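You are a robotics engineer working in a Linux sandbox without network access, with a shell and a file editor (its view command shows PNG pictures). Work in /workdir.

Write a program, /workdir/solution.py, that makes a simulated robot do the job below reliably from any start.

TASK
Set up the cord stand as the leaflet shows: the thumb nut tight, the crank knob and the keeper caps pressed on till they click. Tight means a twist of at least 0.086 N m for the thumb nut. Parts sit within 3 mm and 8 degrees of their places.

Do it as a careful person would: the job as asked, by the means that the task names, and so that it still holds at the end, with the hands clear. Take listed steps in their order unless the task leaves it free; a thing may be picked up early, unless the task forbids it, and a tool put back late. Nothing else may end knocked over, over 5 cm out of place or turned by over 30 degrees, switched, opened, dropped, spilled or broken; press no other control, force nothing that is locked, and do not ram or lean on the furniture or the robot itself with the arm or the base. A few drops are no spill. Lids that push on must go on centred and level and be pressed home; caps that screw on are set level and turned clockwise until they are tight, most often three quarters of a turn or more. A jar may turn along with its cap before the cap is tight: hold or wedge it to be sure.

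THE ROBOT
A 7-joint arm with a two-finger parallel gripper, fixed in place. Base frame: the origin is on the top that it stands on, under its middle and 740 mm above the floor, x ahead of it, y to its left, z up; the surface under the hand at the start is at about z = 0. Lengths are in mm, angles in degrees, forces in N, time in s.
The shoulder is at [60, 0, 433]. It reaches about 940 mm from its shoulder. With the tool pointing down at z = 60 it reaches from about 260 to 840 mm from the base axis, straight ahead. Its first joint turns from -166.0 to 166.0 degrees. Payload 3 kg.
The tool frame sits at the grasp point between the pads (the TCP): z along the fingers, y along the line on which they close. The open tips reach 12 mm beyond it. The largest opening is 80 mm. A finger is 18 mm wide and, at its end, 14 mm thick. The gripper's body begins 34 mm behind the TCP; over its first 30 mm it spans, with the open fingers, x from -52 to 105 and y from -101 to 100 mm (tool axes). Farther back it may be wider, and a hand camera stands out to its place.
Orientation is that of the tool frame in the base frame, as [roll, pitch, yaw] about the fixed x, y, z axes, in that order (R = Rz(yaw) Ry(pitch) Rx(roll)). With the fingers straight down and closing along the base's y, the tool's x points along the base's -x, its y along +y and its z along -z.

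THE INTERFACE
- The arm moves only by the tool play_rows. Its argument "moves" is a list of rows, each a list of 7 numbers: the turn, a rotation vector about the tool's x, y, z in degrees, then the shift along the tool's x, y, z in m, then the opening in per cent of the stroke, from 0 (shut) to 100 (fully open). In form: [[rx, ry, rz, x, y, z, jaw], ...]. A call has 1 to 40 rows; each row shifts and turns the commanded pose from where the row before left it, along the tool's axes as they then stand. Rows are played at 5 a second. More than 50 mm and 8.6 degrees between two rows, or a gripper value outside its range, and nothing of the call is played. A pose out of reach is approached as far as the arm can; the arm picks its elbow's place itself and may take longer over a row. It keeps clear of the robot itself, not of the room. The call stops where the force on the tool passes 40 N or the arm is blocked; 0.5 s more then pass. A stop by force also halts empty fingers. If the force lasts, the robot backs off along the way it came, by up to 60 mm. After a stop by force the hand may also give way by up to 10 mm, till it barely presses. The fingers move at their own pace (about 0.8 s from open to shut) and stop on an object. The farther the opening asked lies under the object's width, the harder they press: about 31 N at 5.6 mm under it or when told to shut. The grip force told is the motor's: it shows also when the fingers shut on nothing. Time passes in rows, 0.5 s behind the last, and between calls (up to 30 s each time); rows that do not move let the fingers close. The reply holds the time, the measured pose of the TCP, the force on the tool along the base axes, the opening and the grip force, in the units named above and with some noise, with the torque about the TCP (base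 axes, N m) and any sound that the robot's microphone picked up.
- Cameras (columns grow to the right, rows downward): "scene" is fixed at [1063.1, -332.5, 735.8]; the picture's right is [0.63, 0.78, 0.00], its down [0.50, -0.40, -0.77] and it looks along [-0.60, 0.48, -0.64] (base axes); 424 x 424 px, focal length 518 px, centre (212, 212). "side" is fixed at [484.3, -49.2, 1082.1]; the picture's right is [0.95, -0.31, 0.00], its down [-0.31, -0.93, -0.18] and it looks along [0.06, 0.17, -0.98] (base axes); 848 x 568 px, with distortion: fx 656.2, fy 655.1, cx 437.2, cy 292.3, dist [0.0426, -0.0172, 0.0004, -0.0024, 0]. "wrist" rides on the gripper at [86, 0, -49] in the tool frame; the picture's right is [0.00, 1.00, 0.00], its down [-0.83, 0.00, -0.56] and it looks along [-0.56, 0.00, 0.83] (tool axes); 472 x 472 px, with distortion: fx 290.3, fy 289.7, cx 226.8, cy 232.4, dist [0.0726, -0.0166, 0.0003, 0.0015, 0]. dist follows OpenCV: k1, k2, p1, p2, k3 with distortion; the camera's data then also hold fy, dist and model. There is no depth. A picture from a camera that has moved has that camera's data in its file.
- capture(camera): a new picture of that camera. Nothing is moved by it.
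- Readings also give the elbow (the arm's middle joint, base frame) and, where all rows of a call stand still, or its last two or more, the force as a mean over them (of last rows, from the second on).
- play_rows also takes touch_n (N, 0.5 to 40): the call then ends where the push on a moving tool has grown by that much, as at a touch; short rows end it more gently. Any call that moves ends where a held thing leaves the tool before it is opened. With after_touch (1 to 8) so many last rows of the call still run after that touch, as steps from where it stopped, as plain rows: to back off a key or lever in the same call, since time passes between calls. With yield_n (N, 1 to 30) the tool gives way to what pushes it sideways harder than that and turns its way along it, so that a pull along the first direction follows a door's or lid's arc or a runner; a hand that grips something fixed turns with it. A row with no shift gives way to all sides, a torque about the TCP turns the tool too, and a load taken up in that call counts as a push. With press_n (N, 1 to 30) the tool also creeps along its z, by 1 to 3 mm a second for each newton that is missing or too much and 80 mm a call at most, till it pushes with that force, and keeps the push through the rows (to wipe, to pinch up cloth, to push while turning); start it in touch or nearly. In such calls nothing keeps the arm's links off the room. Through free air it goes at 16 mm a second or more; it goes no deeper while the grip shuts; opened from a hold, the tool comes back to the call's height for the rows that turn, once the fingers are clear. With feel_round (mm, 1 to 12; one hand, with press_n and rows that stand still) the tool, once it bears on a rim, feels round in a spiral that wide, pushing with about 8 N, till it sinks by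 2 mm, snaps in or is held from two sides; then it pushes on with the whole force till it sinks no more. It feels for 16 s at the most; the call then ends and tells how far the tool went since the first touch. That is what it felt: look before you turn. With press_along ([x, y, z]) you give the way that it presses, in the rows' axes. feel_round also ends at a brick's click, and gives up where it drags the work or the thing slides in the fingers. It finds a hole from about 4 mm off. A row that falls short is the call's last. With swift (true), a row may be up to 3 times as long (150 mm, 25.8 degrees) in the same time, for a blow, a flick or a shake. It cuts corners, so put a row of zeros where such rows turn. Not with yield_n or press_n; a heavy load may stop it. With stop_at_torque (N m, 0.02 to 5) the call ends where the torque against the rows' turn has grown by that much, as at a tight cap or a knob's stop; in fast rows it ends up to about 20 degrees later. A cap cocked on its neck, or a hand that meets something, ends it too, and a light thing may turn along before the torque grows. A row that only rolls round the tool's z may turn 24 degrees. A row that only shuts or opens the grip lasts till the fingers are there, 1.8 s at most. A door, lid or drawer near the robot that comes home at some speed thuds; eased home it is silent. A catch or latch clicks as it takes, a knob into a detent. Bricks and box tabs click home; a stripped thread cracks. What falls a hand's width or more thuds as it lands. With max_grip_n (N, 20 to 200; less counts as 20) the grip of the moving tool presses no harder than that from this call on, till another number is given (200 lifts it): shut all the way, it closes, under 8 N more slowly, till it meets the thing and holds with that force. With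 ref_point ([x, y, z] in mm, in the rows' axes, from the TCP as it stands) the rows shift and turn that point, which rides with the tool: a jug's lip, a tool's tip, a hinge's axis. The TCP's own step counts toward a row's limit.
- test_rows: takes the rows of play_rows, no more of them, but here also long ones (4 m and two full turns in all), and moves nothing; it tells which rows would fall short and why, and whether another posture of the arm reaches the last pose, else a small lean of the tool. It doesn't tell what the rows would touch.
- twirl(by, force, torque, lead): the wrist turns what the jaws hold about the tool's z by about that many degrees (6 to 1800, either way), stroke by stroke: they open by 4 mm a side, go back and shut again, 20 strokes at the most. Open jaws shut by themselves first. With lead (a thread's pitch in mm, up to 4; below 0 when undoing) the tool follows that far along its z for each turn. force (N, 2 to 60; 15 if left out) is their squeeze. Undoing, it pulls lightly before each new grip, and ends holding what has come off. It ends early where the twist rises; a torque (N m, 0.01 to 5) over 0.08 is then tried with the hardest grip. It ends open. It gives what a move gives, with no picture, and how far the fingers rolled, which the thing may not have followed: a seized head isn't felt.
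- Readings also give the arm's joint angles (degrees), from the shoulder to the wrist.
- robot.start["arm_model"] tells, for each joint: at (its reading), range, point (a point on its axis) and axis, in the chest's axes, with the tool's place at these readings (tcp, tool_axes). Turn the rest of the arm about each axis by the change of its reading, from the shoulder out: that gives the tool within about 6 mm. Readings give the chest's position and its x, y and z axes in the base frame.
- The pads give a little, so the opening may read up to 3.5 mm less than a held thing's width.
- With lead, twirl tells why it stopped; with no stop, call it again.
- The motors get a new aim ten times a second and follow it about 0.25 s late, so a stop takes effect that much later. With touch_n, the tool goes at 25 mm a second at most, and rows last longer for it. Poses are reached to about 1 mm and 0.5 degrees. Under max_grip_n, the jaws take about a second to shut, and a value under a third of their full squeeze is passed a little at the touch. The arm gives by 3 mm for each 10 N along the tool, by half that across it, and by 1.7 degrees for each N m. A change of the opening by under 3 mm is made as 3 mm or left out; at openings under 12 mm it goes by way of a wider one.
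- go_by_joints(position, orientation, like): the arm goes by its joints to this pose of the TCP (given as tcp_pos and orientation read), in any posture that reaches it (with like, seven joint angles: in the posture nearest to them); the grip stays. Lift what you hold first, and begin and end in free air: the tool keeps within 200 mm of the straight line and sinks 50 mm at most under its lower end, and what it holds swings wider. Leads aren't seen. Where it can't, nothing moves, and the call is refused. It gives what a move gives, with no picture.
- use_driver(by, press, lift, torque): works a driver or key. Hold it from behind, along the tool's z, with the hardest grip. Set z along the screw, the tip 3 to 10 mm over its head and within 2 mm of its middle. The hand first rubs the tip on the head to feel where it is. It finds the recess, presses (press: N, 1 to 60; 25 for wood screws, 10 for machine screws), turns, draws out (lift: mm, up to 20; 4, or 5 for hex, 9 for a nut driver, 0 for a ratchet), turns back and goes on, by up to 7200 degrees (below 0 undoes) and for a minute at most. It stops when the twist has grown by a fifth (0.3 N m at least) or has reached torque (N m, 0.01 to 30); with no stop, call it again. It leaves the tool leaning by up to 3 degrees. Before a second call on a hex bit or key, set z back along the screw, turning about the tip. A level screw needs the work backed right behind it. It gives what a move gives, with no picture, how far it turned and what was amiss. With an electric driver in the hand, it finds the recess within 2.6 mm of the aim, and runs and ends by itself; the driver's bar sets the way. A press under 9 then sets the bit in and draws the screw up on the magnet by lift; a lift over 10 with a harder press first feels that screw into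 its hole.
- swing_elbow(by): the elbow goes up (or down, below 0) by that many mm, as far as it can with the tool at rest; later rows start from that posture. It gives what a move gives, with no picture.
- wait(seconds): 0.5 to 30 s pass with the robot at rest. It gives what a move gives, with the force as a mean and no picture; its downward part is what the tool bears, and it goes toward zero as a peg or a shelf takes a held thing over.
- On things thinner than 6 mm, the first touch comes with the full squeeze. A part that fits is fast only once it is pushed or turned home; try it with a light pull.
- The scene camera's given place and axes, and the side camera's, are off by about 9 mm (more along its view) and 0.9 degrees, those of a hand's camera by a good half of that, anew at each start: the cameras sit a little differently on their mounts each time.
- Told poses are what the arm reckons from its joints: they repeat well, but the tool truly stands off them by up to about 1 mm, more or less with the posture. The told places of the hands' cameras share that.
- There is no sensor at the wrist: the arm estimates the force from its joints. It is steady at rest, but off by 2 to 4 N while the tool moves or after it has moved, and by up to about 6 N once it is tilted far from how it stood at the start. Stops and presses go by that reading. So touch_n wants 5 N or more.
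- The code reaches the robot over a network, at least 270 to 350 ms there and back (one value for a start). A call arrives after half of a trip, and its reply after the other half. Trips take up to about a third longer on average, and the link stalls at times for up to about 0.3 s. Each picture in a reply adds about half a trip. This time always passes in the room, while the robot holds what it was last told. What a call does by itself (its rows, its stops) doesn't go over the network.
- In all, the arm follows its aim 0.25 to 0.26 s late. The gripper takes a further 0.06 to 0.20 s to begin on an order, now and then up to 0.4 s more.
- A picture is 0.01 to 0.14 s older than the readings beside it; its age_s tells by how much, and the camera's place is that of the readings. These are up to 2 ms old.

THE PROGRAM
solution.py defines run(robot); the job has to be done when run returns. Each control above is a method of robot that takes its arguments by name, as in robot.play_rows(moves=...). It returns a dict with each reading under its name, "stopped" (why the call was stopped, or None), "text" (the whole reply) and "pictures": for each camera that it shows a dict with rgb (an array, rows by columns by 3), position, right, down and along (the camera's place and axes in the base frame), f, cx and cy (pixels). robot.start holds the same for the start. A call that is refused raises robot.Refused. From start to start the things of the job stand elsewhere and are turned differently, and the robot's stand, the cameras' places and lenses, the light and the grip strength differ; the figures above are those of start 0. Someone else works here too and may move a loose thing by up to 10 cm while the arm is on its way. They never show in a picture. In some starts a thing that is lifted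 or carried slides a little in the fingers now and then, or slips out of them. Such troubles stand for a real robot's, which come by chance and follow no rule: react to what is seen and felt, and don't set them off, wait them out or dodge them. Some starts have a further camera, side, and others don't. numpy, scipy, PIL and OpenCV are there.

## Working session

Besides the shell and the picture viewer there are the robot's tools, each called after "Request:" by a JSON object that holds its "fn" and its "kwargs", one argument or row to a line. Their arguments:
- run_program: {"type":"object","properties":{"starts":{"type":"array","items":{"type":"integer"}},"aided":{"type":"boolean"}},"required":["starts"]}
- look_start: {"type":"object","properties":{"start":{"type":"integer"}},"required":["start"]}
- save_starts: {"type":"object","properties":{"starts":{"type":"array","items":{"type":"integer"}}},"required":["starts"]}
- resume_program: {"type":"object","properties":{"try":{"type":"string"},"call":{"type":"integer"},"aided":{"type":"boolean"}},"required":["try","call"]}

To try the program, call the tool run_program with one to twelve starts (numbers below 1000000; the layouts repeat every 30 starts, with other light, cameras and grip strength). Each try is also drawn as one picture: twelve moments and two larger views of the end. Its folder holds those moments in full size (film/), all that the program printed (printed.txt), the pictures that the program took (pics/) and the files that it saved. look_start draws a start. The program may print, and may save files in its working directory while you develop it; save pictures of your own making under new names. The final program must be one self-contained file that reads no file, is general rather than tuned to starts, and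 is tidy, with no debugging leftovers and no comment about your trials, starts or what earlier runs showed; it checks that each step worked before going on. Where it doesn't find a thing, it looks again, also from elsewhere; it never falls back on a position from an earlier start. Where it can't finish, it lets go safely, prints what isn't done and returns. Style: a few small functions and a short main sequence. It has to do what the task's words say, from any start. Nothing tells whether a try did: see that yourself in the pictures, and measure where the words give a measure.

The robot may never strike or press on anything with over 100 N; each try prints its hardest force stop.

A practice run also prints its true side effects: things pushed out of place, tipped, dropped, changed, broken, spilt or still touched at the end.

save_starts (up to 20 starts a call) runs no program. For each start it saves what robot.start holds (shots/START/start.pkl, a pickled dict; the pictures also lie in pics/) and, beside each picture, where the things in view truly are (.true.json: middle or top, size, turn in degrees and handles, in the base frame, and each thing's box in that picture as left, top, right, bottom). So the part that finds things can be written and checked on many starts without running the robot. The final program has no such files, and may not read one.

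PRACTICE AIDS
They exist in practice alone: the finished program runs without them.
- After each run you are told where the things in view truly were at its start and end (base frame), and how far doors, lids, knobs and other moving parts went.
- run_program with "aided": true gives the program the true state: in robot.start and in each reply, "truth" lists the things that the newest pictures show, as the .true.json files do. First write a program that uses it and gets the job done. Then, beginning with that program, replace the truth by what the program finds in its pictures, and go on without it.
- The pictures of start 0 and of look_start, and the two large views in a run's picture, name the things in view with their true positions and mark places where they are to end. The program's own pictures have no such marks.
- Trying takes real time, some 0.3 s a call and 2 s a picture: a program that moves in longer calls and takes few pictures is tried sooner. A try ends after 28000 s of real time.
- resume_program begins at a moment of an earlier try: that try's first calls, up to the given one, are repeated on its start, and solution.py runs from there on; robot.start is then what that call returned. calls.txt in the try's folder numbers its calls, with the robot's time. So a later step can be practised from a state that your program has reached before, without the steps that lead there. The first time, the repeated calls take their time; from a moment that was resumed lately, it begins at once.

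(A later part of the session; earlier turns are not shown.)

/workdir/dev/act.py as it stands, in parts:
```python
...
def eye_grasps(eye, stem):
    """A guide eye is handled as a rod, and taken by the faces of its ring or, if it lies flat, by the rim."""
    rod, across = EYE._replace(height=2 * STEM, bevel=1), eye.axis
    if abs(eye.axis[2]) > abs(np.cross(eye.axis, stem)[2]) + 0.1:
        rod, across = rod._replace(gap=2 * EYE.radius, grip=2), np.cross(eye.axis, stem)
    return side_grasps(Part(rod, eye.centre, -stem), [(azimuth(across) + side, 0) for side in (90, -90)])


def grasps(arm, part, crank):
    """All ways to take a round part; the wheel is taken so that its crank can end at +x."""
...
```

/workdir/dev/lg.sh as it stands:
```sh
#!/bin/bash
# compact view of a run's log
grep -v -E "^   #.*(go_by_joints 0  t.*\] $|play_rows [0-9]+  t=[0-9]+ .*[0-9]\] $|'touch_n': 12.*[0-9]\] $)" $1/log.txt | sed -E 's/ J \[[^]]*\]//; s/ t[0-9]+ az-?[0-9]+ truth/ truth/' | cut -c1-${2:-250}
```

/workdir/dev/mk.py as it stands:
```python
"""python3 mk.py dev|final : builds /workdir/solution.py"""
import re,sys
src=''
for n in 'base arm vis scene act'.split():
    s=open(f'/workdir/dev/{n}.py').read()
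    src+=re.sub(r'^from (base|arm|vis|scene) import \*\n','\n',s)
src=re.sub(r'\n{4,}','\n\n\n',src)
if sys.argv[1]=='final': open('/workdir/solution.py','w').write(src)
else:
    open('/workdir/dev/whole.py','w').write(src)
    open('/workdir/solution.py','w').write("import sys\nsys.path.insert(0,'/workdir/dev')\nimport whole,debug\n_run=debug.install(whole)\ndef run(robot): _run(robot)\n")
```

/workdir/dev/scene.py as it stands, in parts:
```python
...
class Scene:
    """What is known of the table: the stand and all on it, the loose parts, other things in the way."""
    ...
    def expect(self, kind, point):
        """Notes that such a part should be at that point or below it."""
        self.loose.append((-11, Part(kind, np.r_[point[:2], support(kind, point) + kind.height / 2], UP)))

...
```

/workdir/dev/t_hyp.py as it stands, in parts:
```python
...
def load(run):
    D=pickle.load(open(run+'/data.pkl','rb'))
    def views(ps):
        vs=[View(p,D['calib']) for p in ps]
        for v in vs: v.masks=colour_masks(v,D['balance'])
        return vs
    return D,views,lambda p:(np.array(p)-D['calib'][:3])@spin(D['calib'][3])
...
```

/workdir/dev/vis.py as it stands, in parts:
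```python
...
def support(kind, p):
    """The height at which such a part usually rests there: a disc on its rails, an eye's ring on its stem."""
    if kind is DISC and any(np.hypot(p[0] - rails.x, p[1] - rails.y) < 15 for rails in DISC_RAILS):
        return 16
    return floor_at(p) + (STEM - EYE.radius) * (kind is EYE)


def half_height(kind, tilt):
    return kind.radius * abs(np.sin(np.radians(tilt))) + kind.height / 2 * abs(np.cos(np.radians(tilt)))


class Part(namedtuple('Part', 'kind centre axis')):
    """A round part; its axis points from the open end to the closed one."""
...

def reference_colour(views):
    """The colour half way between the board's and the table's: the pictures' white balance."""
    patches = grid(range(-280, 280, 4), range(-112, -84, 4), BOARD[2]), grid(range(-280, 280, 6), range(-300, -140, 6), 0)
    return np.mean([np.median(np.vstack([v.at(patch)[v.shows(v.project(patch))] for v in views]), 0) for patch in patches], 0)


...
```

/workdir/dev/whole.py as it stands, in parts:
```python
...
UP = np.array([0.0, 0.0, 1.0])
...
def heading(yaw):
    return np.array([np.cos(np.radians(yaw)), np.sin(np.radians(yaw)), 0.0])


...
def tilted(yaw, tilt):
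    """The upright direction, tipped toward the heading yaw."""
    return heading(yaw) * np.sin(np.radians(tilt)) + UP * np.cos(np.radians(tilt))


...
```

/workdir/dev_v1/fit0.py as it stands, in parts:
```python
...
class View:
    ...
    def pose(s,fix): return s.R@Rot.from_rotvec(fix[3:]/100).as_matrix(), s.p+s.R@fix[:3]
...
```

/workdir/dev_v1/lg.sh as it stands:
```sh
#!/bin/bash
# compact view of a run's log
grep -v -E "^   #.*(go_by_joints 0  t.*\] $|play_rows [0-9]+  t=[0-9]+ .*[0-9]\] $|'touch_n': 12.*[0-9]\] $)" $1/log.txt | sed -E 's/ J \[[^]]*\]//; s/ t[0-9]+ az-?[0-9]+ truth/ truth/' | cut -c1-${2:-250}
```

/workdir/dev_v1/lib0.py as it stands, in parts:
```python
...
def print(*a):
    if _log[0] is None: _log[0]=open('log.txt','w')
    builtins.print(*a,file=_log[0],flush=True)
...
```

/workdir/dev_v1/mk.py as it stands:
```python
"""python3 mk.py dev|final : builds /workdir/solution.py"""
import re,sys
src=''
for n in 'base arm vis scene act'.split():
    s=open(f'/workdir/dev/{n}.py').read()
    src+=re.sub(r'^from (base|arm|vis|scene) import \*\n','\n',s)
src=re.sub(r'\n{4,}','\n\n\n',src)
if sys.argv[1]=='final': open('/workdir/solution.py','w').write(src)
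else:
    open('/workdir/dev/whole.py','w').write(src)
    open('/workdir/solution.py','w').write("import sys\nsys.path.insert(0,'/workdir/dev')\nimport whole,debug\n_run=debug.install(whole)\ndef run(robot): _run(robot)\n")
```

Request:
{"fn": "run_program", "kwargs": {
  "starts": [2,7,9,10,28,13],
  "aided": true
}}

```text
start 2: the program crashed; ended at 0 s after 0 calls; force stops 0; side effects: none; picture: runs/023_start2/film.png
truly, at the start (base frame, mm): cord spool middle [779.0, 307.0, 37.0], turned 26.0 degrees; guide eye middle [689.0, 378.0, 33.0], turned -45.0 degrees; tension disc middle [376.0, 72.0, 19.0], turned -135.0 degrees; cord spool middle [674.0, 152.0, 33.0], turned -162.0 degrees; guide eye middle [640.0, 329.0, 33.0], turned -45.0 degrees; tension disc middle [337.0, 33.0, 19.0], turned -135.0 degrees; tension spring middle [247.0, 97.0, 8.0], turned -101.0 degrees; measuring wheel middle [441.0, -26.0, 21.0], turned -86.0 degrees; pinch roller middle [234.0, -35.0, 7.0], turned -42.0 degrees; thumb nut middle [348.0, 205.0, 7.0], turned -55.0 degrees; crank knob middle [279.0, 71.0, 17.0], turned -12.0 degrees; keeper cap middle [609.0, 511.0, 8.0], turned 15.0 degrees; keeper cap middle [604.0, 434.0, 17.0], turned -69.0 degrees; keeper cap middle [392.0, 222.0, 17.0], turned 47.0 degrees
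truly, at the end (base frame, mm): cord spool middle [779.0, 307.0, 37.0], turned 26.0 degrees; guide eye middle [689.0, 378.0, 33.0], turned -45.0 degrees; tension disc middle [376.0, 72.0, 19.0], turned -135.0 degrees; cord spool middle [674.0, 152.0, 33.0], turned -162.0 degrees; guide eye middle [640.0, 329.0, 33.0], turned -45.0 degrees; tension disc middle [337.0, 33.0, 19.0], turned -135.0 degrees; tension spring middle [247.0, 97.0, 8.0], turned -101.0 degrees; measuring wheel middle [441.0, -26.0, 21.0], turned -86.0 degrees; pinch roller middle [234.0, -35.0, 7.0], turned -42.0 degrees; thumb nut middle [348.0, 205.0, 7.0], turned -55.0 degrees; crank knob middle [279.0, 71.0, 17.0], turned -12.0 degrees; keeper cap middle [609.0, 511.0, 8.0], turned 15.0 degrees; keeper cap middle [604.0, 434.0, 17.0], turned -69.0 degrees; keeper cap middle [392.0, 222.0, 17.0], turned 47.0 degrees
Traceback (most recent call last):
  File "/workdir/dev/debug.py", line 96, in run
    try: M.run(S['spy'])
         ~~~~~^^^^^^^^^^
  File "/workdir/dev/whole.py", line 1114, in run
    scene, steps = Scene(robot), list(STEPS)
                   ~~~~~^^^^^^^
  File "/workdir/dev/debug.py", line 36, in ini
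    def ini(self,robot): S['scene']=self; init(self,robot)
                                          ~~~~^^^^^^^^^^^^
  File "/workdir/dev/whole.py", line 689, in __init__
    self.loose = [(-9, Part(kind, np.array([h.x, h.y, support(kind, h) + half_height(kind, tilt)]), UP))
                                                      ~~~~~~~^^^^^^^^^
  File "/workdir/dev/whole.py", line 456, in support
    return floor_at(p) + (STEM - EYE.radius) * (kind is EYE)
           ~~~~~~~~^^^
  File "/workdir/dev/whole.py", line 448, in floor_at
    x, y = abs(p[..., 0]) - margin, abs(p[..., 1]) - margin
               ~^^^^^^^^
TypeError: tuple indices must be integers or slices, not tuple

During handling of the above exception, another exception occurred:

Traceback (most recent call last):
  File "solution.py", line 5, in run
    def run(robot): _run(robot)
                    ~~~~^^^^^^^
  File "/workdir/dev/debug.py", line 100, in run
    if S.get('scene') is not None: pickle.dump(dict(calib=S['scene'].arm.calib,balance=S['scene'].balance,hyp=S.get('hyp'),seat=S.get('seat'),held=[(a,b,c,tuple(d),e,f) for a,b,c,d,e,f in S.get('held',[])]),open('data.pkl','wb'))
                                                                                       ^^^^^^^^^^^^^^^^^^
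AttributeError: 'Scene' object has no attribute 'balance'

start 7: the program crashed; ended at 0 s after 0 calls; force stops 0; side effects: none; picture: runs/023_start7/film.png
truly, at the start (base frame, mm): cord spool middle [737.0, 269.0, 37.0], turned -135.0 degrees; guide eye middle [689.0, 308.0, 33.0], turned -45.0 degrees; tension disc middle [376.0, 2.0, 19.0], turned -135.0 degrees; cord spool middle [692.0, 198.0, 37.0], turned -135.0 degrees; guide eye middle [640.0, 258.0, 33.0], turned -45.0 degrees; tension disc middle [337.0, -37.0, 19.0], turned -135.0 degrees; tension spring middle [266.0, -80.0, 5.0], turned -45.0 degrees; measuring wheel middle [415.0, -80.0, 21.0], turned -135.0 degrees; pinch roller middle [180.0, 30.0, 7.0], turned -17.0 degrees; thumb nut middle [479.0, 257.0, 10.0], turned 0.0 degrees; crank knob middle [218.0, -43.0, 8.0], turned -176.0 degrees; keeper cap middle [670.0, 500.0, 8.0], turned -170.0 degrees; keeper cap middle [683.0, 397.0, 8.0], turned 13.0 degrees; keeper cap middle [383.0, 143.0, 17.0], turned -116.0 degrees
truly, at the end (base frame, mm): cord spool middle [737.0, 269.0, 37.0], turned -135.0 degrees; guide eye middle [689.0, 308.0, 33.0], turned -45.0 degrees; tension disc middle [376.0, 2.0, 19.0], turned -135.0 degrees; cord spool middle [692.0, 198.0, 37.0], turned -135.0 degrees; guide eye middle [640.0, 258.0, 33.0], turned -45.0 degrees; tension disc middle [337.0, -37.0, 19.0], turned -135.0 degrees; tension spring middle [266.0, -80.0, 5.0], turned -45.0 degrees; measuring wheel middle [415.0, -80.0, 21.0], turned -135.0 degrees; pinch roller middle [180.0, 30.0, 7.0], turned -17.0 degrees; thumb nut middle [479.0, 257.0, 10.0], turned 0.0 degrees; crank knob middle [218.0, -43.0, 8.0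], turned -176.0 degrees; keeper cap middle [670.0, 500.0, 8.0], turned -170.0 degrees; keeper cap middle [683.0, 397.0, 8.0], turned 13.0 degrees; keeper cap middle [383.0, 143.0, 17.0], turned -116.0 degrees
Traceback (most recent call last):
  File "/workdir/dev/debug.py", line 96, in run
    try: M.run(S['spy'])
         ~~~~~^^^^^^^^^^
  File "/workdir/dev/whole.py", line 1114, in run
    scene, steps = Scene(robot), list(STEPS)
                   ~~~~~^^^^^^^
  File "/workdir/dev/debug.py", line 36, in ini
    def ini(self,robot): S['scene']=self; init(self,robot)
                                          ~~~~^^^^^^^^^^^^
  File "/workdir/dev/whole.py", line 689, in __init__
    self.loose = [(-9, Part(kind, np.array([h.x, h.y, support(kind, h) + half_height(kind, tilt)]), UP))
                                                      ~~~~~~~^^^^^^^^^
  File "/workdir/dev/whole.py", line 456, in support
    return floor_at(p) + (STEM - EYE.radius) * (kind is EYE)
           ~~~~~~~~^^^
  File "/workdir/dev/whole.py", line 448, in floor_at
    x, y = abs(p[..., 0]) - margin, abs(p[..., 1]) - margin
               ~^^^^^^^^
TypeError: tuple indices must be integers or slices, not tuple

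During handling of the above exception, another exception occurred:

Traceback (most recent call last):
  File "solution.py", line 5, in run
    def run(robot): _run(robot)
                    ~~~~^^^^^^^
  File "/workdir/dev/debug.py", line 100, in run
    if S.get('scene') is not None: pickle.dump(dict(calib=S['scene'].arm.calib,balance=S['scene'].balance,hyp=S.get('hyp'),seat=S.get('seat'),held=[(a,b,c,tuple(d),e,f) for a,b,c,d,e,f in S.get('held',[])]),open('data.pkl','wb'))
                                                                                       ^^^^^^^^^^^^^^^^^^
AttributeError: 'Scene' object has no attribute 'balance'

start 9: the program crashed; ended at 0 s after 0 calls; force stops 0; side effects: none; picture: runs/023_start9/film.png
truly, at the start (base frame, mm): cord spool middle [607.0, 150.0, 37.0], turned -152.0 degrees; guide eye middle [548.0, 166.0, 33.0], turned -45.0 degrees; tension disc middle [235.0, -140.0, 19.0], turned -135.0 degrees; cord spool middle [542.0, -26.0, 37.0], turned 144.0 degrees; guide eye middle [499.0, 117.0, 33.0], turned -45.0 degrees; tension disc middle [196.0, -179.0, 19.0], turned -135.0 degrees; tension spring middle [53.0, -307.0, 8.0], turned -163.0 degrees; measuring wheel middle [274.0, -221.0, 21.0], turned -135.0 degrees; pinch roller middle [52.0, -193.0, 7.0], turned -176.0 degrees; thumb nut middle [313.0, 158.0, 7.0], turned 99.0 degrees; crank knob middle [133.0, -256.0, 8.0], turned -138.0 degrees; keeper cap middle [403.0, 293.0, 8.0], turned -157.0 degrees; keeper cap middle [472.0, 286.0, 8.0], turned -69.0 degrees; keeper cap middle [424.0, 184.0, 17.0], turned 33.0 degrees; cord stand leaflet middle [518.0, -275.0, 133.0], turned -137.0 degrees; cord stand base middle [375.0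, -28.0, 51.0], turned -135.0 degrees
truly, at the end (base frame, mm): cord spool middle [607.0, 150.0, 37.0], turned -152.0 degrees; guide eye middle [548.0, 166.0, 33.0], turned -45.0 degrees; tension disc middle [235.0, -140.0, 19.0], turned -135.0 degrees; cord spool middle [542.0, -26.0, 37.0], turned 144.0 degrees; guide eye middle [499.0, 117.0, 33.0], turned -45.0 degrees; tension disc middle [196.0, -179.0, 19.0], turned -135.0 degrees; tension spring middle [53.0, -307.0, 8.0], turned -163.0 degrees; measuring wheel middle [274.0, -221.0, 21.0], turned -135.0 degrees; pinch roller middle [52.0, -193.0, 7.0], turned -176.0 degrees; thumb nut middle [313.0, 158.0, 7.0], turned 99.0 degrees; crank knob middle [133.0, -256.0, 8.0], turned -138.0 degrees; keeper cap middle [403.0, 293.0, 8.0], turned -157.0 degrees; keeper cap middle [472.0, 286.0, 8.0], turned -69.0 degrees; keeper cap middle [424.0, 184.0, 17.0], turned 33.0 degrees; cord stand leaflet middle [518.0, -275.0, 133.0], turned -137.0 degrees; cord stand base middle [375.0, -28.0, 51.0], turned -135.0 degrees
Traceback (most recent call last):
  File "/workdir/dev/debug.py", line 96, in run
    try: M.run(S['spy'])
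         ~~~~~^^^^^^^^^^
  File "/workdir/dev/whole.py", line 1114, in run
    scene, steps = Scene(robot), list(STEPS)
                   ~~~~~^^^^^^^
  File "/workdir/dev/debug.py", line 36, in ini
    def ini(self,robot): S['scene']=self; init(self,robot)
                                          ~~~~^^^^^^^^^^^^
  File "/workdir/dev/whole.py", line 689, in __init__
    self.loose = [(-9, Part(kind, np.array([h.x, h.y, support(kind, h) + half_height(kind, tilt)]), UP))
                                                      ~~~~~~~^^^^^^^^^
  File "/workdir/dev/whole.py", line 456, in support
    return floor_at(p) + (STEM - EYE.radius) * (kind is EYE)
           ~~~~~~~~^^^
  File "/workdir/dev/whole.py", line 448, in floor_at
    x, y = abs(p[..., 0]) - margin, abs(p[..., 1]) - margin
               ~^^^^^^^^
TypeError: tuple indices must be integers or slices, not tuple

During handling of the above exception, another exception occurred:

Traceback (most recent call last):
  File "solution.py", line 5, in run
    def run(robot): _run(robot)
                    ~~~~^^^^^^^
  File "/workdir/dev/debug.py", line 100, in run
    if S.get('scene') is not None: pickle.dump(dict(calib=S['scene'].arm.calib,balance=S['scene'].balance,hyp=S.get('hyp'),seat=S.get('seat'),held=[(a,b,c,tuple(d),e,f) for a,b,c,d,e,f in S.get('held',[])]),open('data.pkl','wb'))
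                                                                                       ^^^^^^^^^^^^^^^^^^
AttributeError: 'Scene' object has no attribute 'balance'

start 10: the program crashed; ended at 0 s after 0 calls; force stops 0; side effects: none; picture: runs/023_start10/film.png
truly, at the start (base frame, mm): cord spool middle [778.0, 309.0, 37.0], turned 36.0 degrees; guide eye middle [689.0, 379.0, 33.0], turned -45.0 degrees; tension disc middle [376.0, 72.0, 19.0], turned -135.0 degrees; cord spool middle [658.0, 134.0, 33.0], turned -153.0 degrees; guide eye middle [640.0, 329.0, 33.0], turned -45.0 degrees; tension disc middle [337.0, 33.0, 19.0], turned -135.0 degrees; tension spring middle [254.0, -22.0, 8.0], turned -13.0 degrees; measuring wheel middle [433.0, -32.0, 21.0], turned 94.0 degrees; pinch roller middle [171.0, 105.0, 7.0], turned -154.0 degrees; thumb nut middle [481.0, 388.0, 7.0], turned -41.0 degrees; crank knob middle [299.0, 16.0, 17.0], turned -87.0 degrees; keeper cap middle [656.0, 419.0, 17.0], turned 176.0 degrees; keeper cap middle [601.0, 501.0, 8.0], turned -38.0 degrees; keeper cap middle [522.0, 414.0, 8.0], turned -154.0 degrees; cord stand leaflet middle [707.0, -7.0, 133.0], turned -135.0 degrees; blue cloth middle [394.0, -287.0, 22.0], its own corners [[397.0, -321.0, 9.0], [298.0, -390.0, 10.0], [393.0, -363.0, 25.0], [396.0, -176.0, 1.0]], 21% lying open
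truly, at the end (base frame, mm): cord spool middle [778.0, 309.0, 37.0], turned 36.0 degrees; guide eye middle [689.0, 379.0, 33.0], turned -45.0 degrees; tension disc middle [376.0, 72.0, 19.0], turned -135.0 degrees; cord spool middle [658.0, 134.0, 33.0], turned -153.0 degrees; guide eye middle [640.0, 329.0, 33.0], turned -45.0 degrees; tension disc middle [337.0, 33.0, 19.0], turned -135.0 degrees; tension spring middle [254.0, -22.0, 8.0], turned -13.0 degrees; measuring wheel middle [433.0, -32.0, 21.0], turned 94.0 degrees; pinch roller middle [171.0, 105.0, 7.0], turned -154.0 degrees; thumb nut middle [481.0, 388.0, 7.0], turned -41.0 degrees; crank knob middle [299.0, 16.0, 17.0], turned -87.0 degrees; keeper cap middle [656.0, 419.0, 17.0], turned 176.0 degrees; keeper cap middle [601.0, 501.0, 8.0], turned -38.0 degrees; keeper cap middle [522.0, 414.0, 8.0], turned -154.0 degrees; cord stand leaflet middle [707.0, -7.0, 133.0], turned -135.0 degrees; blue cloth middle [394.0, -287.0, 22.0], its own corners [[397.0, -321.0, 9.0], [298.0, -390.0, 10.0], [393.0, -363.0, 25.0], [396.0, -176.0, 1.0]], 21% lying open
Traceback (most recent call last):
  File "/workdir/dev/debug.py", line 96, in run
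    try: M.run(S['spy'])
         ~~~~~^^^^^^^^^^
  File "/workdir/dev/whole.py", line 1114, in run
    scene, steps = Scene(robot), list(STEPS)
                   ~~~~~^^^^^^^
  File "/workdir/dev/debug.py", line 36, in ini
    def ini(self,robot): S['scene']=self; init(self,robot)
                                          ~~~~^^^^^^^^^^^^
  File "/workdir/dev/whole.py", line 689, in __init__
    self.loose = [(-9, Part(kind, np.array([h.x, h.y, support(kind, h) + half_height(kind, tilt)]), UP))
                                                      ~~~~~~~^^^^^^^^^
  File "/workdir/dev/whole.py", line 456, in support
    return floor_at(p) + (STEM - EYE.radius) * (kind is EYE)
           ~~~~~~~~^^^
  File "/workdir/dev/whole.py", line 448, in floor_at
    x, y = abs(p[..., 0]) - margin, abs(p[..., 1]) - margin
               ~^^^^^^^^
TypeError: tuple indices must be integers or slices, not tuple

During handling of the above exception, another exception occurred:

Traceback (most recent call last):
  File "solution.py", line 5, in run
    def run(robot): _run(robot)
                    ~~~~^^^^^^^
  File "/workdir/dev/debug.py", line 100, in run
    if S.get('scene') is not None: pickle.dump(dict(calib=S['scene'].arm.calib,balance=S['scene'].balance,hyp=S.get('hyp'),seat=S.get('seat'),held=[(a,b,c,tuple(d),e,f) for a,b,c,d,e,f in S.get('held',[])]),open('data.pkl','wb'))
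                                                                                       ^^^^^^^^^^^^^^^^^^
AttributeError: 'Scene' object has no attribute 'balance'

start 28: the program crashed; ended at 0 s after 0 calls; force stops 0; side effects: none; picture: runs/023_start28/film.png
truly, at the start (base frame, mm): cord spool middle [806.0, 307.0, 37.0], turned 30.0 degrees; guide eye middle [689.0, 378.0, 33.0], turned -45.0 degrees; tension disc middle [376.0, 72.0, 19.0], turned -135.0 degrees; cord spool middle [765.0, 239.0, 33.0], turned 153.0 degrees; guide eye middle [640.0, 329.0, 33.0], turned -45.0 degrees; tension disc middle [337.0, 33.0, 19.0], turned -135.0 degrees; tension spring middle [266.0, 57.0, 17.0], turned -105.0 degrees; measuring wheel middle [420.0, -1.0, 21.0], turned 50.0 degrees; pinch roller middle [189.0, 101.0, 7.0], turned 23.0 degrees; thumb nut middle [238.0, 262.0, 7.0], turned 45.0 degrees; crank knob middle [211.0, -16.0, 8.0], turned -116.0 degrees; keeper cap middle [646.0, 524.0, 8.0], turned 107.0 degrees; keeper cap middle [579.0, 484.0, 8.0], turned 60.0 degrees; keeper cap middle [390.0, 324.0, 8.0], turned -14.0 degrees; cord stand base middle [516.0, 184.0, 51.0], turned -135.0 degrees; cord stand parts board middle [516.0, 184.0, 10.0], turned -135.0 degrees
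truly, at the end (base frame, mm): cord spool middle [806.0, 307.0, 37.0], turned 30.0 degrees; guide eye middle [689.0, 378.0, 33.0], turned -45.0 degrees; tension disc middle [376.0, 72.0, 19.0], turned -135.0 degrees; cord spool middle [765.0, 239.0, 33.0], turned 153.0 degrees; guide eye middle [640.0, 329.0, 33.0], turned -45.0 degrees; tension disc middle [337.0, 33.0, 19.0], turned -135.0 degrees; tension spring middle [266.0, 57.0, 17.0], turned -105.0 degrees; measuring wheel middle [420.0, -1.0, 21.0], turned 50.0 degrees; pinch roller middle [189.0, 101.0, 7.0], turned 23.0 degrees; thumb nut middle [238.0, 262.0, 7.0], turned 45.0 degrees; crank knob middle [211.0, -16.0, 8.0], turned -116.0 degrees; keeper cap middle [646.0, 524.0, 8.0], turned 107.0 degrees; keeper cap middle [579.0, 484.0, 8.0], turned 60.0 degrees; keeper cap middle [390.0, 324.0, 8.0], turned -14.0 degrees; cord stand base middle [516.0, 184.0, 51.0], turned -135.0 degrees; cord stand parts board middle [516.0, 184.0, 10.0], turned -135.0 degrees
Traceback (most recent call last):
  File "/workdir/dev/debug.py", line 96, in run
    try: M.run(S['spy'])
         ~~~~~^^^^^^^^^^
  File "/workdir/dev/whole.py", line 1114, in run
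    scene, steps = Scene(robot), list(STEPS)
                   ~~~~~^^^^^^^
  File "/workdir/dev/debug.py", line 36, in ini
    def ini(self,robot): S['scene']=self; init(self,robot)
                                          ~~~~^^^^^^^^^^^^
  File "/workdir/dev/whole.py", line 689, in __init__
    self.loose = [(-9, Part(kind, np.array([h.x, h.y, support(kind, h) + half_height(kind, tilt)]), UP))
                                                      ~~~~~~~^^^^^^^^^
  File "/workdir/dev/whole.py", line 456, in support
    return floor_at(p) + (STEM - EYE.radius) * (kind is EYE)
           ~~~~~~~~^^^
  File "/workdir/dev/whole.py", line 448, in floor_at
    x, y = abs(p[..., 0]) - margin, abs(p[..., 1]) - margin
               ~^^^^^^^^
TypeError: tuple indices must be integers or slices, not tuple

During handling of the above exception, another exception occurred:

Traceback (most recent call last):
  File "solution.py", line 5, in run
    def run(robot): _run(robot)
                    ~~~~^^^^^^^
  File "/workdir/dev/debug.py", line 100, in run
    if S.get('scene') is not None: pickle.dump(dict(calib=S['scene'].arm.calib,balance=S['scene'].balance,hyp=S.get('hyp'),seat=S.get('seat'),held=[(a,b,c,tuple(d),e,f) for a,b,c,d,e,f in S.get('held',[])]),open('data.pkl','wb'))
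                                                                                       ^^^^^^^^^^^^^^^^^^
AttributeError: 'Scene' object has no attribute 'balance'

start 13: the program crashed; ended at 0 s after 0 calls; force stops 0; side effects: none; picture: runs/023_start13/film.png
truly, at the start (base frame, mm): cord spool middle [373.0, 140.0, 37.0], turned -22.0 degrees; guide eye middle [329.0, 53.0, 33.0], turned 45.0 degrees; tension disc middle [635.0, -260.0, 19.0], turned -45.0 degrees; cord spool middle [429.0, 60.0, 37.0], turned 130.0 degrees; guide eye middle [378.0, 3.0, 33.0], turned 45.0 degrees; tension disc middle [674.0, -299.0, 19.0], turned -45.0 degrees; tension spring middle [713.0, -428.0, 8.0], turned 132.0 degrees; measuring wheel middle [740.0, -215.0, 21.0], turned -48.0 degrees; pinch roller middle [507.0, -432.0, 7.0], turned 107.0 degrees; thumb nut middle [455.0, -196.0, 16.0], turned 146.0 degrees; crank knob middle [697.0, -354.0, 17.0], turned 122.0 degrees; keeper cap middle [291.0, 19.0, 17.0], turned 8.0 degrees; keeper cap middle [262.0, 68.0, 8.0], turned 164.0 degrees; keeper cap middle [369.0, -192.0, 8.0], turned 2.0 degrees; cord stand leaflet middle [691.0, 106.0, 133.0], turned -43.0 degrees; green handle middle [371.0, 315.0, 30.0], turned -45.0 degrees
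truly, at the end (base frame, mm): cord spool middle [373.0, 140.0, 37.0], turned -22.0 degrees; guide eye middle [329.0, 53.0, 33.0], turned 45.0 degrees; tension disc middle [635.0, -260.0, 19.0], turned -45.0 degrees; cord spool middle [429.0, 60.0, 37.0], turned 130.0 degrees; guide eye middle [378.0, 3.0, 33.0], turned 45.0 degrees; tension disc middle [674.0, -299.0, 19.0], turned -45.0 degrees; tension spring middle [713.0, -428.0, 8.0], turned 132.0 degrees; measuring wheel middle [740.0, -215.0, 21.0], turned -48.0 degrees; pinch roller middle [507.0, -432.0, 7.0], turned 107.0 degrees; thumb nut middle [455.0, -196.0, 16.0], turned 146.0 degrees; crank knob middle [697.0, -354.0, 17.0], turned 122.0 degrees; keeper cap middle [291.0, 19.0, 17.0], turned 8.0 degrees; keeper cap middle [262.0, 68.0, 8.0], turned 164.0 degrees; keeper cap middle [369.0, -192.0, 8.0], turned 2.0 degrees; cord stand leaflet middle [691.0, 106.0, 133.0], turned -43.0 degrees; green handle middle [371.0, 315.0, 30.0], turned -45.0 degrees
Traceback (most recent call last):
  File "/workdir/dev/debug.py", line 96, in run
    try: M.run(S['spy'])
         ~~~~~^^^^^^^^^^
  File "/workdir/dev/whole.py", line 1114, in run
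    scene, steps = Scene(robot), list(STEPS)
                   ~~~~~^^^^^^^
  File "/workdir/dev/debug.py", line 36, in ini
    def ini(self,robot): S['scene']=self; init(self,robot)
                                          ~~~~^^^^^^^^^^^^
  File "/workdir/dev/whole.py", line 689, in __init__
    self.loose = [(-9, Part(kind, np.array([h.x, h.y, support(kind, h) + half_height(kind, tilt)]), UP))
                                                      ~~~~~~~^^^^^^^^^
  File "/workdir/dev/whole.py", line 456, in support
    return floor_at(p) + (STEM - EYE.radius) * (kind is EYE)
           ~~~~~~~~^^^
  File "/workdir/dev/whole.py", line 448, in floor_at
    x, y = abs(p[..., 0]) - margin, abs(p[..., 1]) - margin
               ~^^^^^^^^
TypeError: tuple indices must be integers or slices, not tuple

During handling of the above exception, another exception occurred:

Traceback (most recent call last):
  File "solution.py", line 5, in run
    def run(robot): _run(robot)
                    ~~~~^^^^^^^
  File "/workdir/dev/debug.py", line 100, in run
    if S.get('scene') is not None: pickle.dump(dict(calib=S['scene'].arm.calib,balance=S['scene'].balance,hyp=S.get('hyp'),seat=S.get('seat'),held=[(a,b,c,tuple(d),e,f) for a,b,c,d,e,f in S.get('held',[])]),open('data.pkl','wb'))
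                                                                                       ^^^^^^^^^^^^^^^^^^
AttributeError: 'Scene' object has no attribute 'balance'
```

```bash
cd /workdir/dev; python3 - <<'E'
def sub(f,a,b,n=1):
    s=open(f).read(); assert s.count(a)>=1,(f,a); assert n!=1 or s.count(a)==1,(f,a,s.count(a)); open(f,'w').write(s.replace(a,b))
sub('scene.py','''        self.loose = [(-9, Part(kind, np.array([h.x, h.y, support(kind, h) + half_height(kind, tilt)]), UP))
                      for kind, holders, tilt in ((EYE, EYE_HOLDERS, 90), (DISC, DISC_RAILS, 0)) for h in holders]
''','''        self.loose = [(-9, resting(kind, np.array(holder[:2])))
                      for kind, holders in ((EYE, EYE_HOLDERS), (DISC, DISC_RAILS)) for holder in holders]
''')
sub('scene.py',"Part(kind, np.r_[point[:2], support(kind, point) + kind.height / 2], UP)))","resting(kind, point)))")
sub('vis.py','''def reference_colour(views):''','''def resting(kind, point):
    """A part as it would usually rest at that point or below it."""
    return Part(kind, np.r_[point[:2], support(kind, point) + half_height(kind, 90 * (kind is EYE))], UP)


def reference_colour(views):''')
sub('scene.py','''        """Notes that such a part should be at that point or below it."""
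''','''        """Notes where to look first for such a part."""
''')
E
cat >> mk.py <<'E'
# smoke test
import pickle,types,numpy as np,builtins,ast
M=types.ModuleType('m'); exec(src,M.__dict__)
names={n.id for n in ast.walk(ast.parse(src)) if isinstance(n,ast.Name) and isinstance(n.ctx,ast.Load)}
local={n.id for n in ast.walk(ast.parse(src)) if isinstance(n,ast.Name) and not isinstance(n.ctx,ast.Load)}|{n.arg for n in ast.walk(ast.parse(src)) if isinstance(n,ast.arg)}|{n.name for n in ast.walk(ast.parse(src)) if isinstance(n,(ast.FunctionDef,ast.ExceptHandler))}
print('undefined:',names-local-set(M.__dict__)-set(dir(builtins)),'lines',src.count('\n'),'longest',max(map(len,src.split('\n'))))
sc=M.Scene(types.SimpleNamespace(start=pickle.load(open('/workdir/shots/0/start.pkl','rb'))))
sc.expect(M.CAP,np.array([1.,2,3]))
for k in M.DISC,M.SPRING,M.NUT,M.ROLLER,M.WHEEL,M.KNOB,M.SPOOL,M.CAP:
    for t in 0,20,90,180: list(M.grasps(sc.arm,M.Part(k,np.array([0,-200,M.half_height(k,t)]),M.tilted(30,t)),0))
print('eye',[min(((round(g.cost),g.pose.lean,round(g.lay),round(g.height),g.width) for g in M.eye_grasps(M.Part(M.EYE,np.array([0,-200.,z]),a),s)),default=None) for z,a,s in ((38,M.heading(0),-M.UP),(4,M.UP,M.heading(0)),(9,M.heading(0),M.tilted(90,98)))])
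E
python3 mk.py dev
```

```text
undefined: set() lines 1128 longest 128
eye [(0, 0, 0, 44, 8), (58, 50, -35, 42, 18), (44, 50, -32, 45, 8)]
```

Request:
{"fn": "run_program", "kwargs": {
  "starts": [2,7,9,10,28],
  "aided": true
}}

```text
start 2: the program ran to its end; ended at 324 s after 212 calls; force stops 0; side effects: none; picture: runs/024_start2/film.png
truly, at the start (base frame, mm): cord spool middle [779.0, 307.0, 37.0], turned 26.0 degrees; guide eye middle [689.0, 378.0, 33.0], turned -45.0 degrees; tension disc middle [376.0, 72.0, 19.0], turned -135.0 degrees; cord spool middle [674.0, 152.0, 33.0], turned -162.0 degrees; guide eye middle [640.0, 329.0, 33.0], turned -45.0 degrees; tension disc middle [337.0, 33.0, 19.0], turned -135.0 degrees; tension spring middle [247.0, 97.0, 8.0], turned -101.0 degrees; measuring wheel middle [441.0, -26.0, 21.0], turned -86.0 degrees; pinch roller middle [234.0, -35.0, 7.0], turned -42.0 degrees; thumb nut middle [348.0, 205.0, 7.0], turned -55.0 degrees; crank knob middle [279.0, 71.0, 17.0], turned -12.0 degrees; keeper cap middle [609.0, 511.0, 8.0], turned 15.0 degrees; keeper cap middle [604.0, 434.0, 17.0], turned -69.0 degrees; keeper cap middle [392.0, 222.0, 17.0], turned 47.0 degrees
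truly, at the end (base frame, mm): cord spool middle [779.0, 307.0, 37.0], turned 26.0 degrees; guide eye middle [619.0, 203.0, 27.0], turned 173.0 degrees; tension disc middle [376.0, 72.0, 19.0], turned -135.0 degrees; cord spool middle [674.0, 152.0, 33.0], turned -162.0 degrees; guide eye middle [640.0, 329.0, 33.0], turned -45.0 degrees; tension disc middle [337.0, 33.0, 19.0], turned -135.0 degrees; tension spring middle [247.0, 97.0, 8.0], turned -101.0 degrees; measuring wheel middle [441.0, -26.0, 21.0], turned -86.0 degrees; pinch roller middle [234.0, -35.0, 7.0], turned -42.0 degrees; thumb nut middle [348.0, 205.0, 7.0], turned -55.0 degrees; crank knob middle [281.0, 71.0, 17.0], turned -12.0 degrees; keeper cap middle [609.0, 511.0, 8.0], turned 15.0 degrees; keeper cap middle [604.0, 434.0, 17.0], turned -69.0 degrees; keeper cap middle [392.0, 222.0, 17.0], turned 47.0 degrees; cord stand base middle [516.0, 184.0, 51.0], turned -135.0 degrees; cord stand parts board middle [516.0, 184.0, 10.0], turned -135.0 degrees
guide eye: the fingers did not find the part
guide eye: the hand has no room or does not reach there
guide eye: the hand has no room or does not reach there
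guide eye: the hand has no room or does not reach there
guide eye: the hand has no room or does not reach there
guide eye: the hand has no room or does not reach there
Stopped: the guide eye could not be mounted. Not done: guide eye, guide eye, tension disc, tension disc, spring, thumb nut, pinch roller, measuring wheel, crank knob, cord spool, cord spool, keeper cap, keeper cap, keeper cap

start 7: the program ran to its end; ended at 503 s after 326 calls; force stops 0; side effects: none; picture: runs/024_start7/film.png
truly, at the start (base frame, mm): cord spool middle [737.0, 269.0, 37.0], turned -135.0 degrees; guide eye middle [689.0, 308.0, 33.0], turned -45.0 degrees; tension disc middle [376.0, 2.0, 19.0], turned -135.0 degrees; cord spool middle [692.0, 198.0, 37.0], turned -135.0 degrees; guide eye middle [640.0, 258.0, 33.0], turned -45.0 degrees; tension disc middle [337.0, -37.0, 19.0], turned -135.0 degrees; tension spring middle [266.0, -80.0, 5.0], turned -45.0 degrees; measuring wheel middle [415.0, -80.0, 21.0], turned -135.0 degrees; pinch roller middle [180.0, 30.0, 7.0], turned -17.0 degrees; thumb nut middle [479.0, 257.0, 10.0], turned 0.0 degrees; crank knob middle [218.0, -43.0, 8.0], turned -176.0 degrees; keeper cap middle [670.0, 500.0, 8.0], turned -170.0 degrees; keeper cap middle [683.0, 397.0, 8.0], turned 13.0 degrees; keeper cap middle [383.0, 143.0, 17.0], turned -116.0 degrees
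truly, at the end (base frame, mm): cord spool middle [737.0, 269.0, 37.0], turned -135.0 degrees; guide eye middle [566.0, 120.0, 47.0], turned 45.0 degrees; tension disc middle [376.0, 2.0, 19.0], turned -135.0 degrees; cord spool middle [692.0, 198.0, 37.0], turned -135.0 degrees; guide eye middle [625.0, 243.0, 21.0], turned -45.0 degrees; tension disc middle [337.0, -37.0, 19.0], turned -135.0 degrees; tension spring middle [266.0, -80.0, 5.0], turned -45.0 degrees; measuring wheel middle [415.0, -80.0, 21.0], turned -135.0 degrees; pinch roller middle [180.0, 30.0, 7.0], turned -17.0 degrees; thumb nut middle [479.0, 257.0, 10.0], turned 0.0 degrees; crank knob middle [218.0, -43.0, 8.0], turned -176.0 degrees; keeper cap middle [670.0, 500.0, 8.0], turned -170.0 degrees; keeper cap middle [683.0, 397.0, 8.0], turned 13.0 degrees; keeper cap middle [383.0, 143.0, 17.0], turned -116.0 degrees; cord stand base middle [516.0, 113.0, 51.0], turned -135.0 degrees; cord stand parts board middle [516.0, 113.0, 10.0], turned -135.0 degrees
guide eye: the part has slipped
guide eye: the part has slipped
guide eye: the part has slipped
guide eye: the part has slipped
guide eye: the hand has no room or does not reach there
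guide eye: the hand has no room or does not reach there
guide eye: the hand has no room or does not reach there
guide eye: the hand has no room or does not reach there
Stopped: the guide eye could not be mounted. Not done: guide eye, tension disc, tension disc, spring, thumb nut, pinch roller, measuring wheel, crank knob, cord spool, cord spool, keeper cap, keeper cap, keeper cap

start 9: the program ran to its end; ended at 511 s after 318 calls; force stops 0; side effects: none; picture: runs/024_start9/film.png
truly, at the start (base frame, mm): cord spool middle [607.0, 150.0, 37.0], turned -152.0 degrees; guide eye middle [548.0, 166.0, 33.0], turned -45.0 degrees; tension disc middle [235.0, -140.0, 19.0], turned -135.0 degrees; cord spool middle [542.0, -26.0, 37.0], turned 144.0 degrees; guide eye middle [499.0, 117.0, 33.0], turned -45.0 degrees; tension disc middle [196.0, -179.0, 19.0], turned -135.0 degrees; tension spring middle [53.0, -307.0, 8.0], turned -163.0 degrees; measuring wheel middle [274.0, -221.0, 21.0], turned -135.0 degrees; pinch roller middle [52.0, -193.0, 7.0], turned -176.0 degrees; thumb nut middle [313.0, 158.0, 7.0], turned 99.0 degrees; crank knob middle [133.0, -256.0, 8.0], turned -138.0 degrees; keeper cap middle [403.0, 293.0, 8.0], turned -157.0 degrees; keeper cap middle [472.0, 286.0, 8.0], turned -69.0 degrees; keeper cap middle [424.0, 184.0, 17.0], turned 33.0 degrees; cord stand leaflet middle [518.0, -275.0, 133.0], turned -137.0 degrees; cord stand base middle [375.0, -28.0, 51.0], turned -135.0 degrees
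truly, at the end (base frame, mm): cord spool middle [607.0, 150.0, 37.0], turned -152.0 degrees; guide eye middle [424.0, -21.0, 47.0], turned -135.0 degrees; tension disc middle [373.0, -30.0, 52.0], turned 0.0 degrees; cord spool middle [542.0, -26.0, 37.0], turned 144.0 degrees; guide eye middle [382.0, 22.0, 47.0], turned 45.0 degrees; tension disc middle [211.0, -200.0, 12.0], turned -135.0 degrees; tension spring middle [53.0, -307.0, 8.0], turned -163.0 degrees; measuring wheel middle [275.0, -222.0, 21.0], turned -136.0 degrees; pinch roller middle [52.0, -193.0, 7.0], turned -176.0 degrees; thumb nut middle [313.0, 158.0, 7.0], turned 99.0 degrees; crank knob middle [133.0, -256.0, 8.0], turned -138.0 degrees; keeper cap middle [403.0, 293.0, 8.0], turned -157.0 degrees; keeper cap middle [472.0, 286.0, 8.0], turned -69.0 degrees; keeper cap middle [424.0, 184.0, 17.0], turned 33.0 degrees; cord stand base middle [375.0, -28.0, 51.0], turned -135.0 degrees; cord stand parts board middle [375.0, -28.0, 10.0], turned -135.0 degrees
tension disc: the arm does not get up
Stopped: the arm does not get up. Not done: tension disc, spring, thumb nut, pinch roller, measuring wheel, crank knob, cord spool, cord spool, keeper cap, keeper cap, keeper cap

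start 10: the program ran to its end; ended at 2230 s after 1139 calls; force stops 0; side effects: none; picture: runs/024_start10/film.png
truly, at the start (base frame, mm): cord spool middle [778.0, 309.0, 37.0], turned 36.0 degrees; guide eye middle [689.0, 379.0, 33.0], turned -45.0 degrees; tension disc middle [376.0, 72.0, 19.0], turned -135.0 degrees; cord spool middle [658.0, 134.0, 33.0], turned -153.0 degrees; guide eye middle [640.0, 329.0, 33.0], turned -45.0 degrees; tension disc middle [337.0, 33.0, 19.0], turned -135.0 degrees; tension spring middle [254.0, -22.0, 8.0], turned -13.0 degrees; measuring wheel middle [433.0, -32.0, 21.0], turned 94.0 degrees; pinch roller middle [171.0, 105.0, 7.0], turned -154.0 degrees; thumb nut middle [481.0, 388.0, 7.0], turned -41.0 degrees; crank knob middle [299.0, 16.0, 17.0], turned -87.0 degrees; keeper cap middle [656.0, 419.0, 17.0], turned 176.0 degrees; keeper cap middle [601.0, 501.0, 8.0], turned -38.0 degrees; keeper cap middle [522.0, 414.0, 8.0], turned -154.0 degrees; cord stand leaflet middle [707.0, -7.0, 133.0], turned -135.0 degrees; blue cloth middle [394.0, -287.0, 22.0], its own corners [[397.0, -321.0, 9.0], [298.0, -390.0, 10.0], [393.0, -363.0, 25.0], [396.0, -176.0, 1.0]], 21% lying open
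truly, at the end (base frame, mm): cord spool middle [613.0, 227.0, 51.0], turned 21.0 degrees; guide eye middle [566.0, 191.0, 47.0], turned 45.0 degrees; tension disc middle [515.0, 183.0, 52.0], turned -137.0 degrees; cord spool middle [559.0, 281.0, 51.0], turned 104.0 degrees; guide eye middle [524.0, 234.0, 47.0], turned -135.0 degrees; tension disc middle [515.0, 183.0, 58.0], turned -90.0 degrees; tension spring middle [515.0, 182.0, 69.0], turned -33.0 degrees; measuring wheel middle [474.0, 114.0, 61.0], turned -135.0 degrees; pinch roller middle [436.0, 152.0, 56.0], turned -150.0 degrees; thumb nut middle [515.0, 183.0, 83.0], turned -75.0 degrees; crank knob middle [455.0, 94.0, 74.0], turned -130.0 degrees; keeper cap middle [613.0, 227.0, 88.0], turned 100.0 degrees; keeper cap middle [474.0, 114.0, 81.0], turned 22.0 degrees; keeper cap middle [559.0, 280.0, 88.0], turned -64.0 degrees; cord stand base middle [517.0, 184.0, 51.0], turned -135.0 degrees; cord stand parts board middle [517.0, 184.0, 10.0], turned -135.0 degrees
spring: the fingers did not get down to the part
spring: the fingers did not get down to the part
The cord stand is set up.

start 28: the program ran to its end; ended at 2163 s after 1139 calls; force stops 0; side effects: none; picture: runs/024_start28/film.png
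truly, at the start (base frame, mm): cord spool middle [806.0, 307.0, 37.0], turned 30.0 degrees; guide eye middle [689.0, 378.0, 33.0], turned -45.0 degrees; tension disc middle [376.0, 72.0, 19.0], turned -135.0 degrees; cord spool middle [765.0, 239.0, 33.0], turned 153.0 degrees; guide eye middle [640.0, 329.0, 33.0], turned -45.0 degrees; tension disc middle [337.0, 33.0, 19.0], turned -135.0 degrees; tension spring middle [266.0, 57.0, 17.0], turned -105.0 degrees; measuring wheel middle [420.0, -1.0, 21.0], turned 50.0 degrees; pinch roller middle [189.0, 101.0, 7.0], turned 23.0 degrees; thumb nut middle [238.0, 262.0, 7.0], turned 45.0 degrees; crank knob middle [211.0, -16.0, 8.0], turned -116.0 degrees; keeper cap middle [646.0, 524.0, 8.0], turned 107.0 degrees; keeper cap middle [579.0, 484.0, 8.0], turned 60.0 degrees; keeper cap middle [390.0, 324.0, 8.0], turned -14.0 degrees; cord stand base middle [516.0, 184.0, 51.0], turned -135.0 degrees; cord stand parts board middle [516.0, 184.0, 10.0], turned -135.0 degrees
truly, at the end (base frame, mm): cord spool middle [559.0, 280.0, 51.0], turned 138.0 degrees; guide eye middle [567.0, 191.0, 47.0], turned 45.0 degrees; tension disc middle [516.0, 182.0, 52.0], turned -75.0 degrees; cord spool middle [613.0, 227.0, 51.0], turned -157.0 degrees; guide eye middle [524.0, 234.0, 47.0], turned -135.0 degrees; tension disc middle [515.0, 182.0, 58.0], turned -90.0 degrees; tension spring middle [515.0, 182.0, 69.0], turned 126.0 degrees; measuring wheel middle [474.0, 113.0, 61.0], turned -138.0 degrees; pinch roller middle [436.0, 152.0, 56.0], turned 72.0 degrees; thumb nut middle [515.0, 183.0, 83.0], turned 67.0 degrees; crank knob middle [453.0, 94.0, 74.0], turned -90.0 degrees; keeper cap middle [559.0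, 280.0, 88.0], turned -88.0 degrees; keeper cap middle [613.0, 226.0, 88.0], turned 90.0 degrees; keeper cap middle [474.0, 113.0, 81.0], turned -74.0 degrees; cord stand base middle [517.0, 184.0, 51.0], turned -135.0 degrees; cord stand parts board middle [517.0, 184.0, 10.0], turned -135.0 degrees
The cord stand is set up.
```

```bash
cd /workdir; for s in 2; do dev/lg.sh runs/024_start$s 215 | sed -n '/> mount/,$p' | head -32; done
```

```text
> mount  guide eye 23 [call 86]
> inspect  guide eye@[-260.  -15.   47.] t0 az0 [call 86]
  hyp c-5.8 m7.9 t90 | c0.4 m13.3 t0 guide eye@[-259.8  -14.6   47.3] truth d=[ -0.4  -0.4 -14.3] tilt 0 yaw 90
  stem [-0.0, -0.0, -1.0] az-180 truth d=[ -0.4  -0.4 -14. ] tilt 0 yaw 90
> take G(c0 P([-259.8  -14.6   53. ] y-176 l0) w8 lay0 h44 True) d734 rel18 [call 106]
  cover 0.80 guide eye@[-259.8  -14.6   47. ] truth d=[ -0.4  -0.4 -14. ] tilt 0 yaw 90
  inhand [('guide eye', array([-1.1, -0.3, 20.6]), 0)] tcp err [ 0.1  0.1 -0.4]
> lower  guide eye 23 44.00 [90 -90] [call 113]
KEYS {'heard': 'thud'}
   #115 go_by_joints 0  t=161 [569.1, 193.9, 208.4] F [1.6, 2.2, 0.7] gap 0.0 ['heard: thud', 'stopped: the held thing left the tool; the commanded pose is now the measured one']
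! lower TROUBLE the fingers did not find the part
! mount TROUBLE the fingers did not find the part
> empty_hand  guide eye [call 123]
> mount  guide eye 23 [call 125]
> inspect  guide eye@[-39.9  29.8  59. ] t0 az0 [call 125]
  NEW eye [-86.9  59.2  27. ] 90 [call 130]
  hyp c-9.1 m3.9 t0 | c-1.6 m10.6 t90 | c-1.6 m3.0 t0 guide eye@[-72.1  57.4  26.1] truth d=[-14.8   1.8   0.9] tilt 90 yaw -52
  stem [-0.9, 0.45, 0.0] az154 truth d=[-14.8   1.8   0.9] tilt 90 yaw -52
! go TROUBLE the hand has no room or does not reach there
! take TROUBLE the hand has no room or does not reach there
! mount TROUBLE the hand has no room or does not reach there
> empty_hand  guide eye [call 140]
> mount  guide eye 23 [call 142]
> inspect  guide eye@[-72.1  57.4  26.1] t0 az0 [call 142]
  hyp c-8.0 m5.1 t0 | c-2.8 m11.5 t90 | c-1.6 m12.7 t90 guide eye@[-72.3  57.8  26.2] truth d=[-14.6   1.4   0.8] tilt 90 yaw -52
  stem [-0.91, 0.41, 0.0] az156 truth d=[-14.6   1.4   0.8] tilt 90 yaw -52
! go TROUBLE the hand has no room or does not reach there
! take TROUBLE the hand has no room or does not reach there
! mount TROUBLE the hand has no room or does not reach there
> empty_hand  guide eye [call 157]
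> mount  guide eye 23 [call 159]
> inspect  guide eye@[-72.3  57.8  26.2] t0 az0 [call 159]
```

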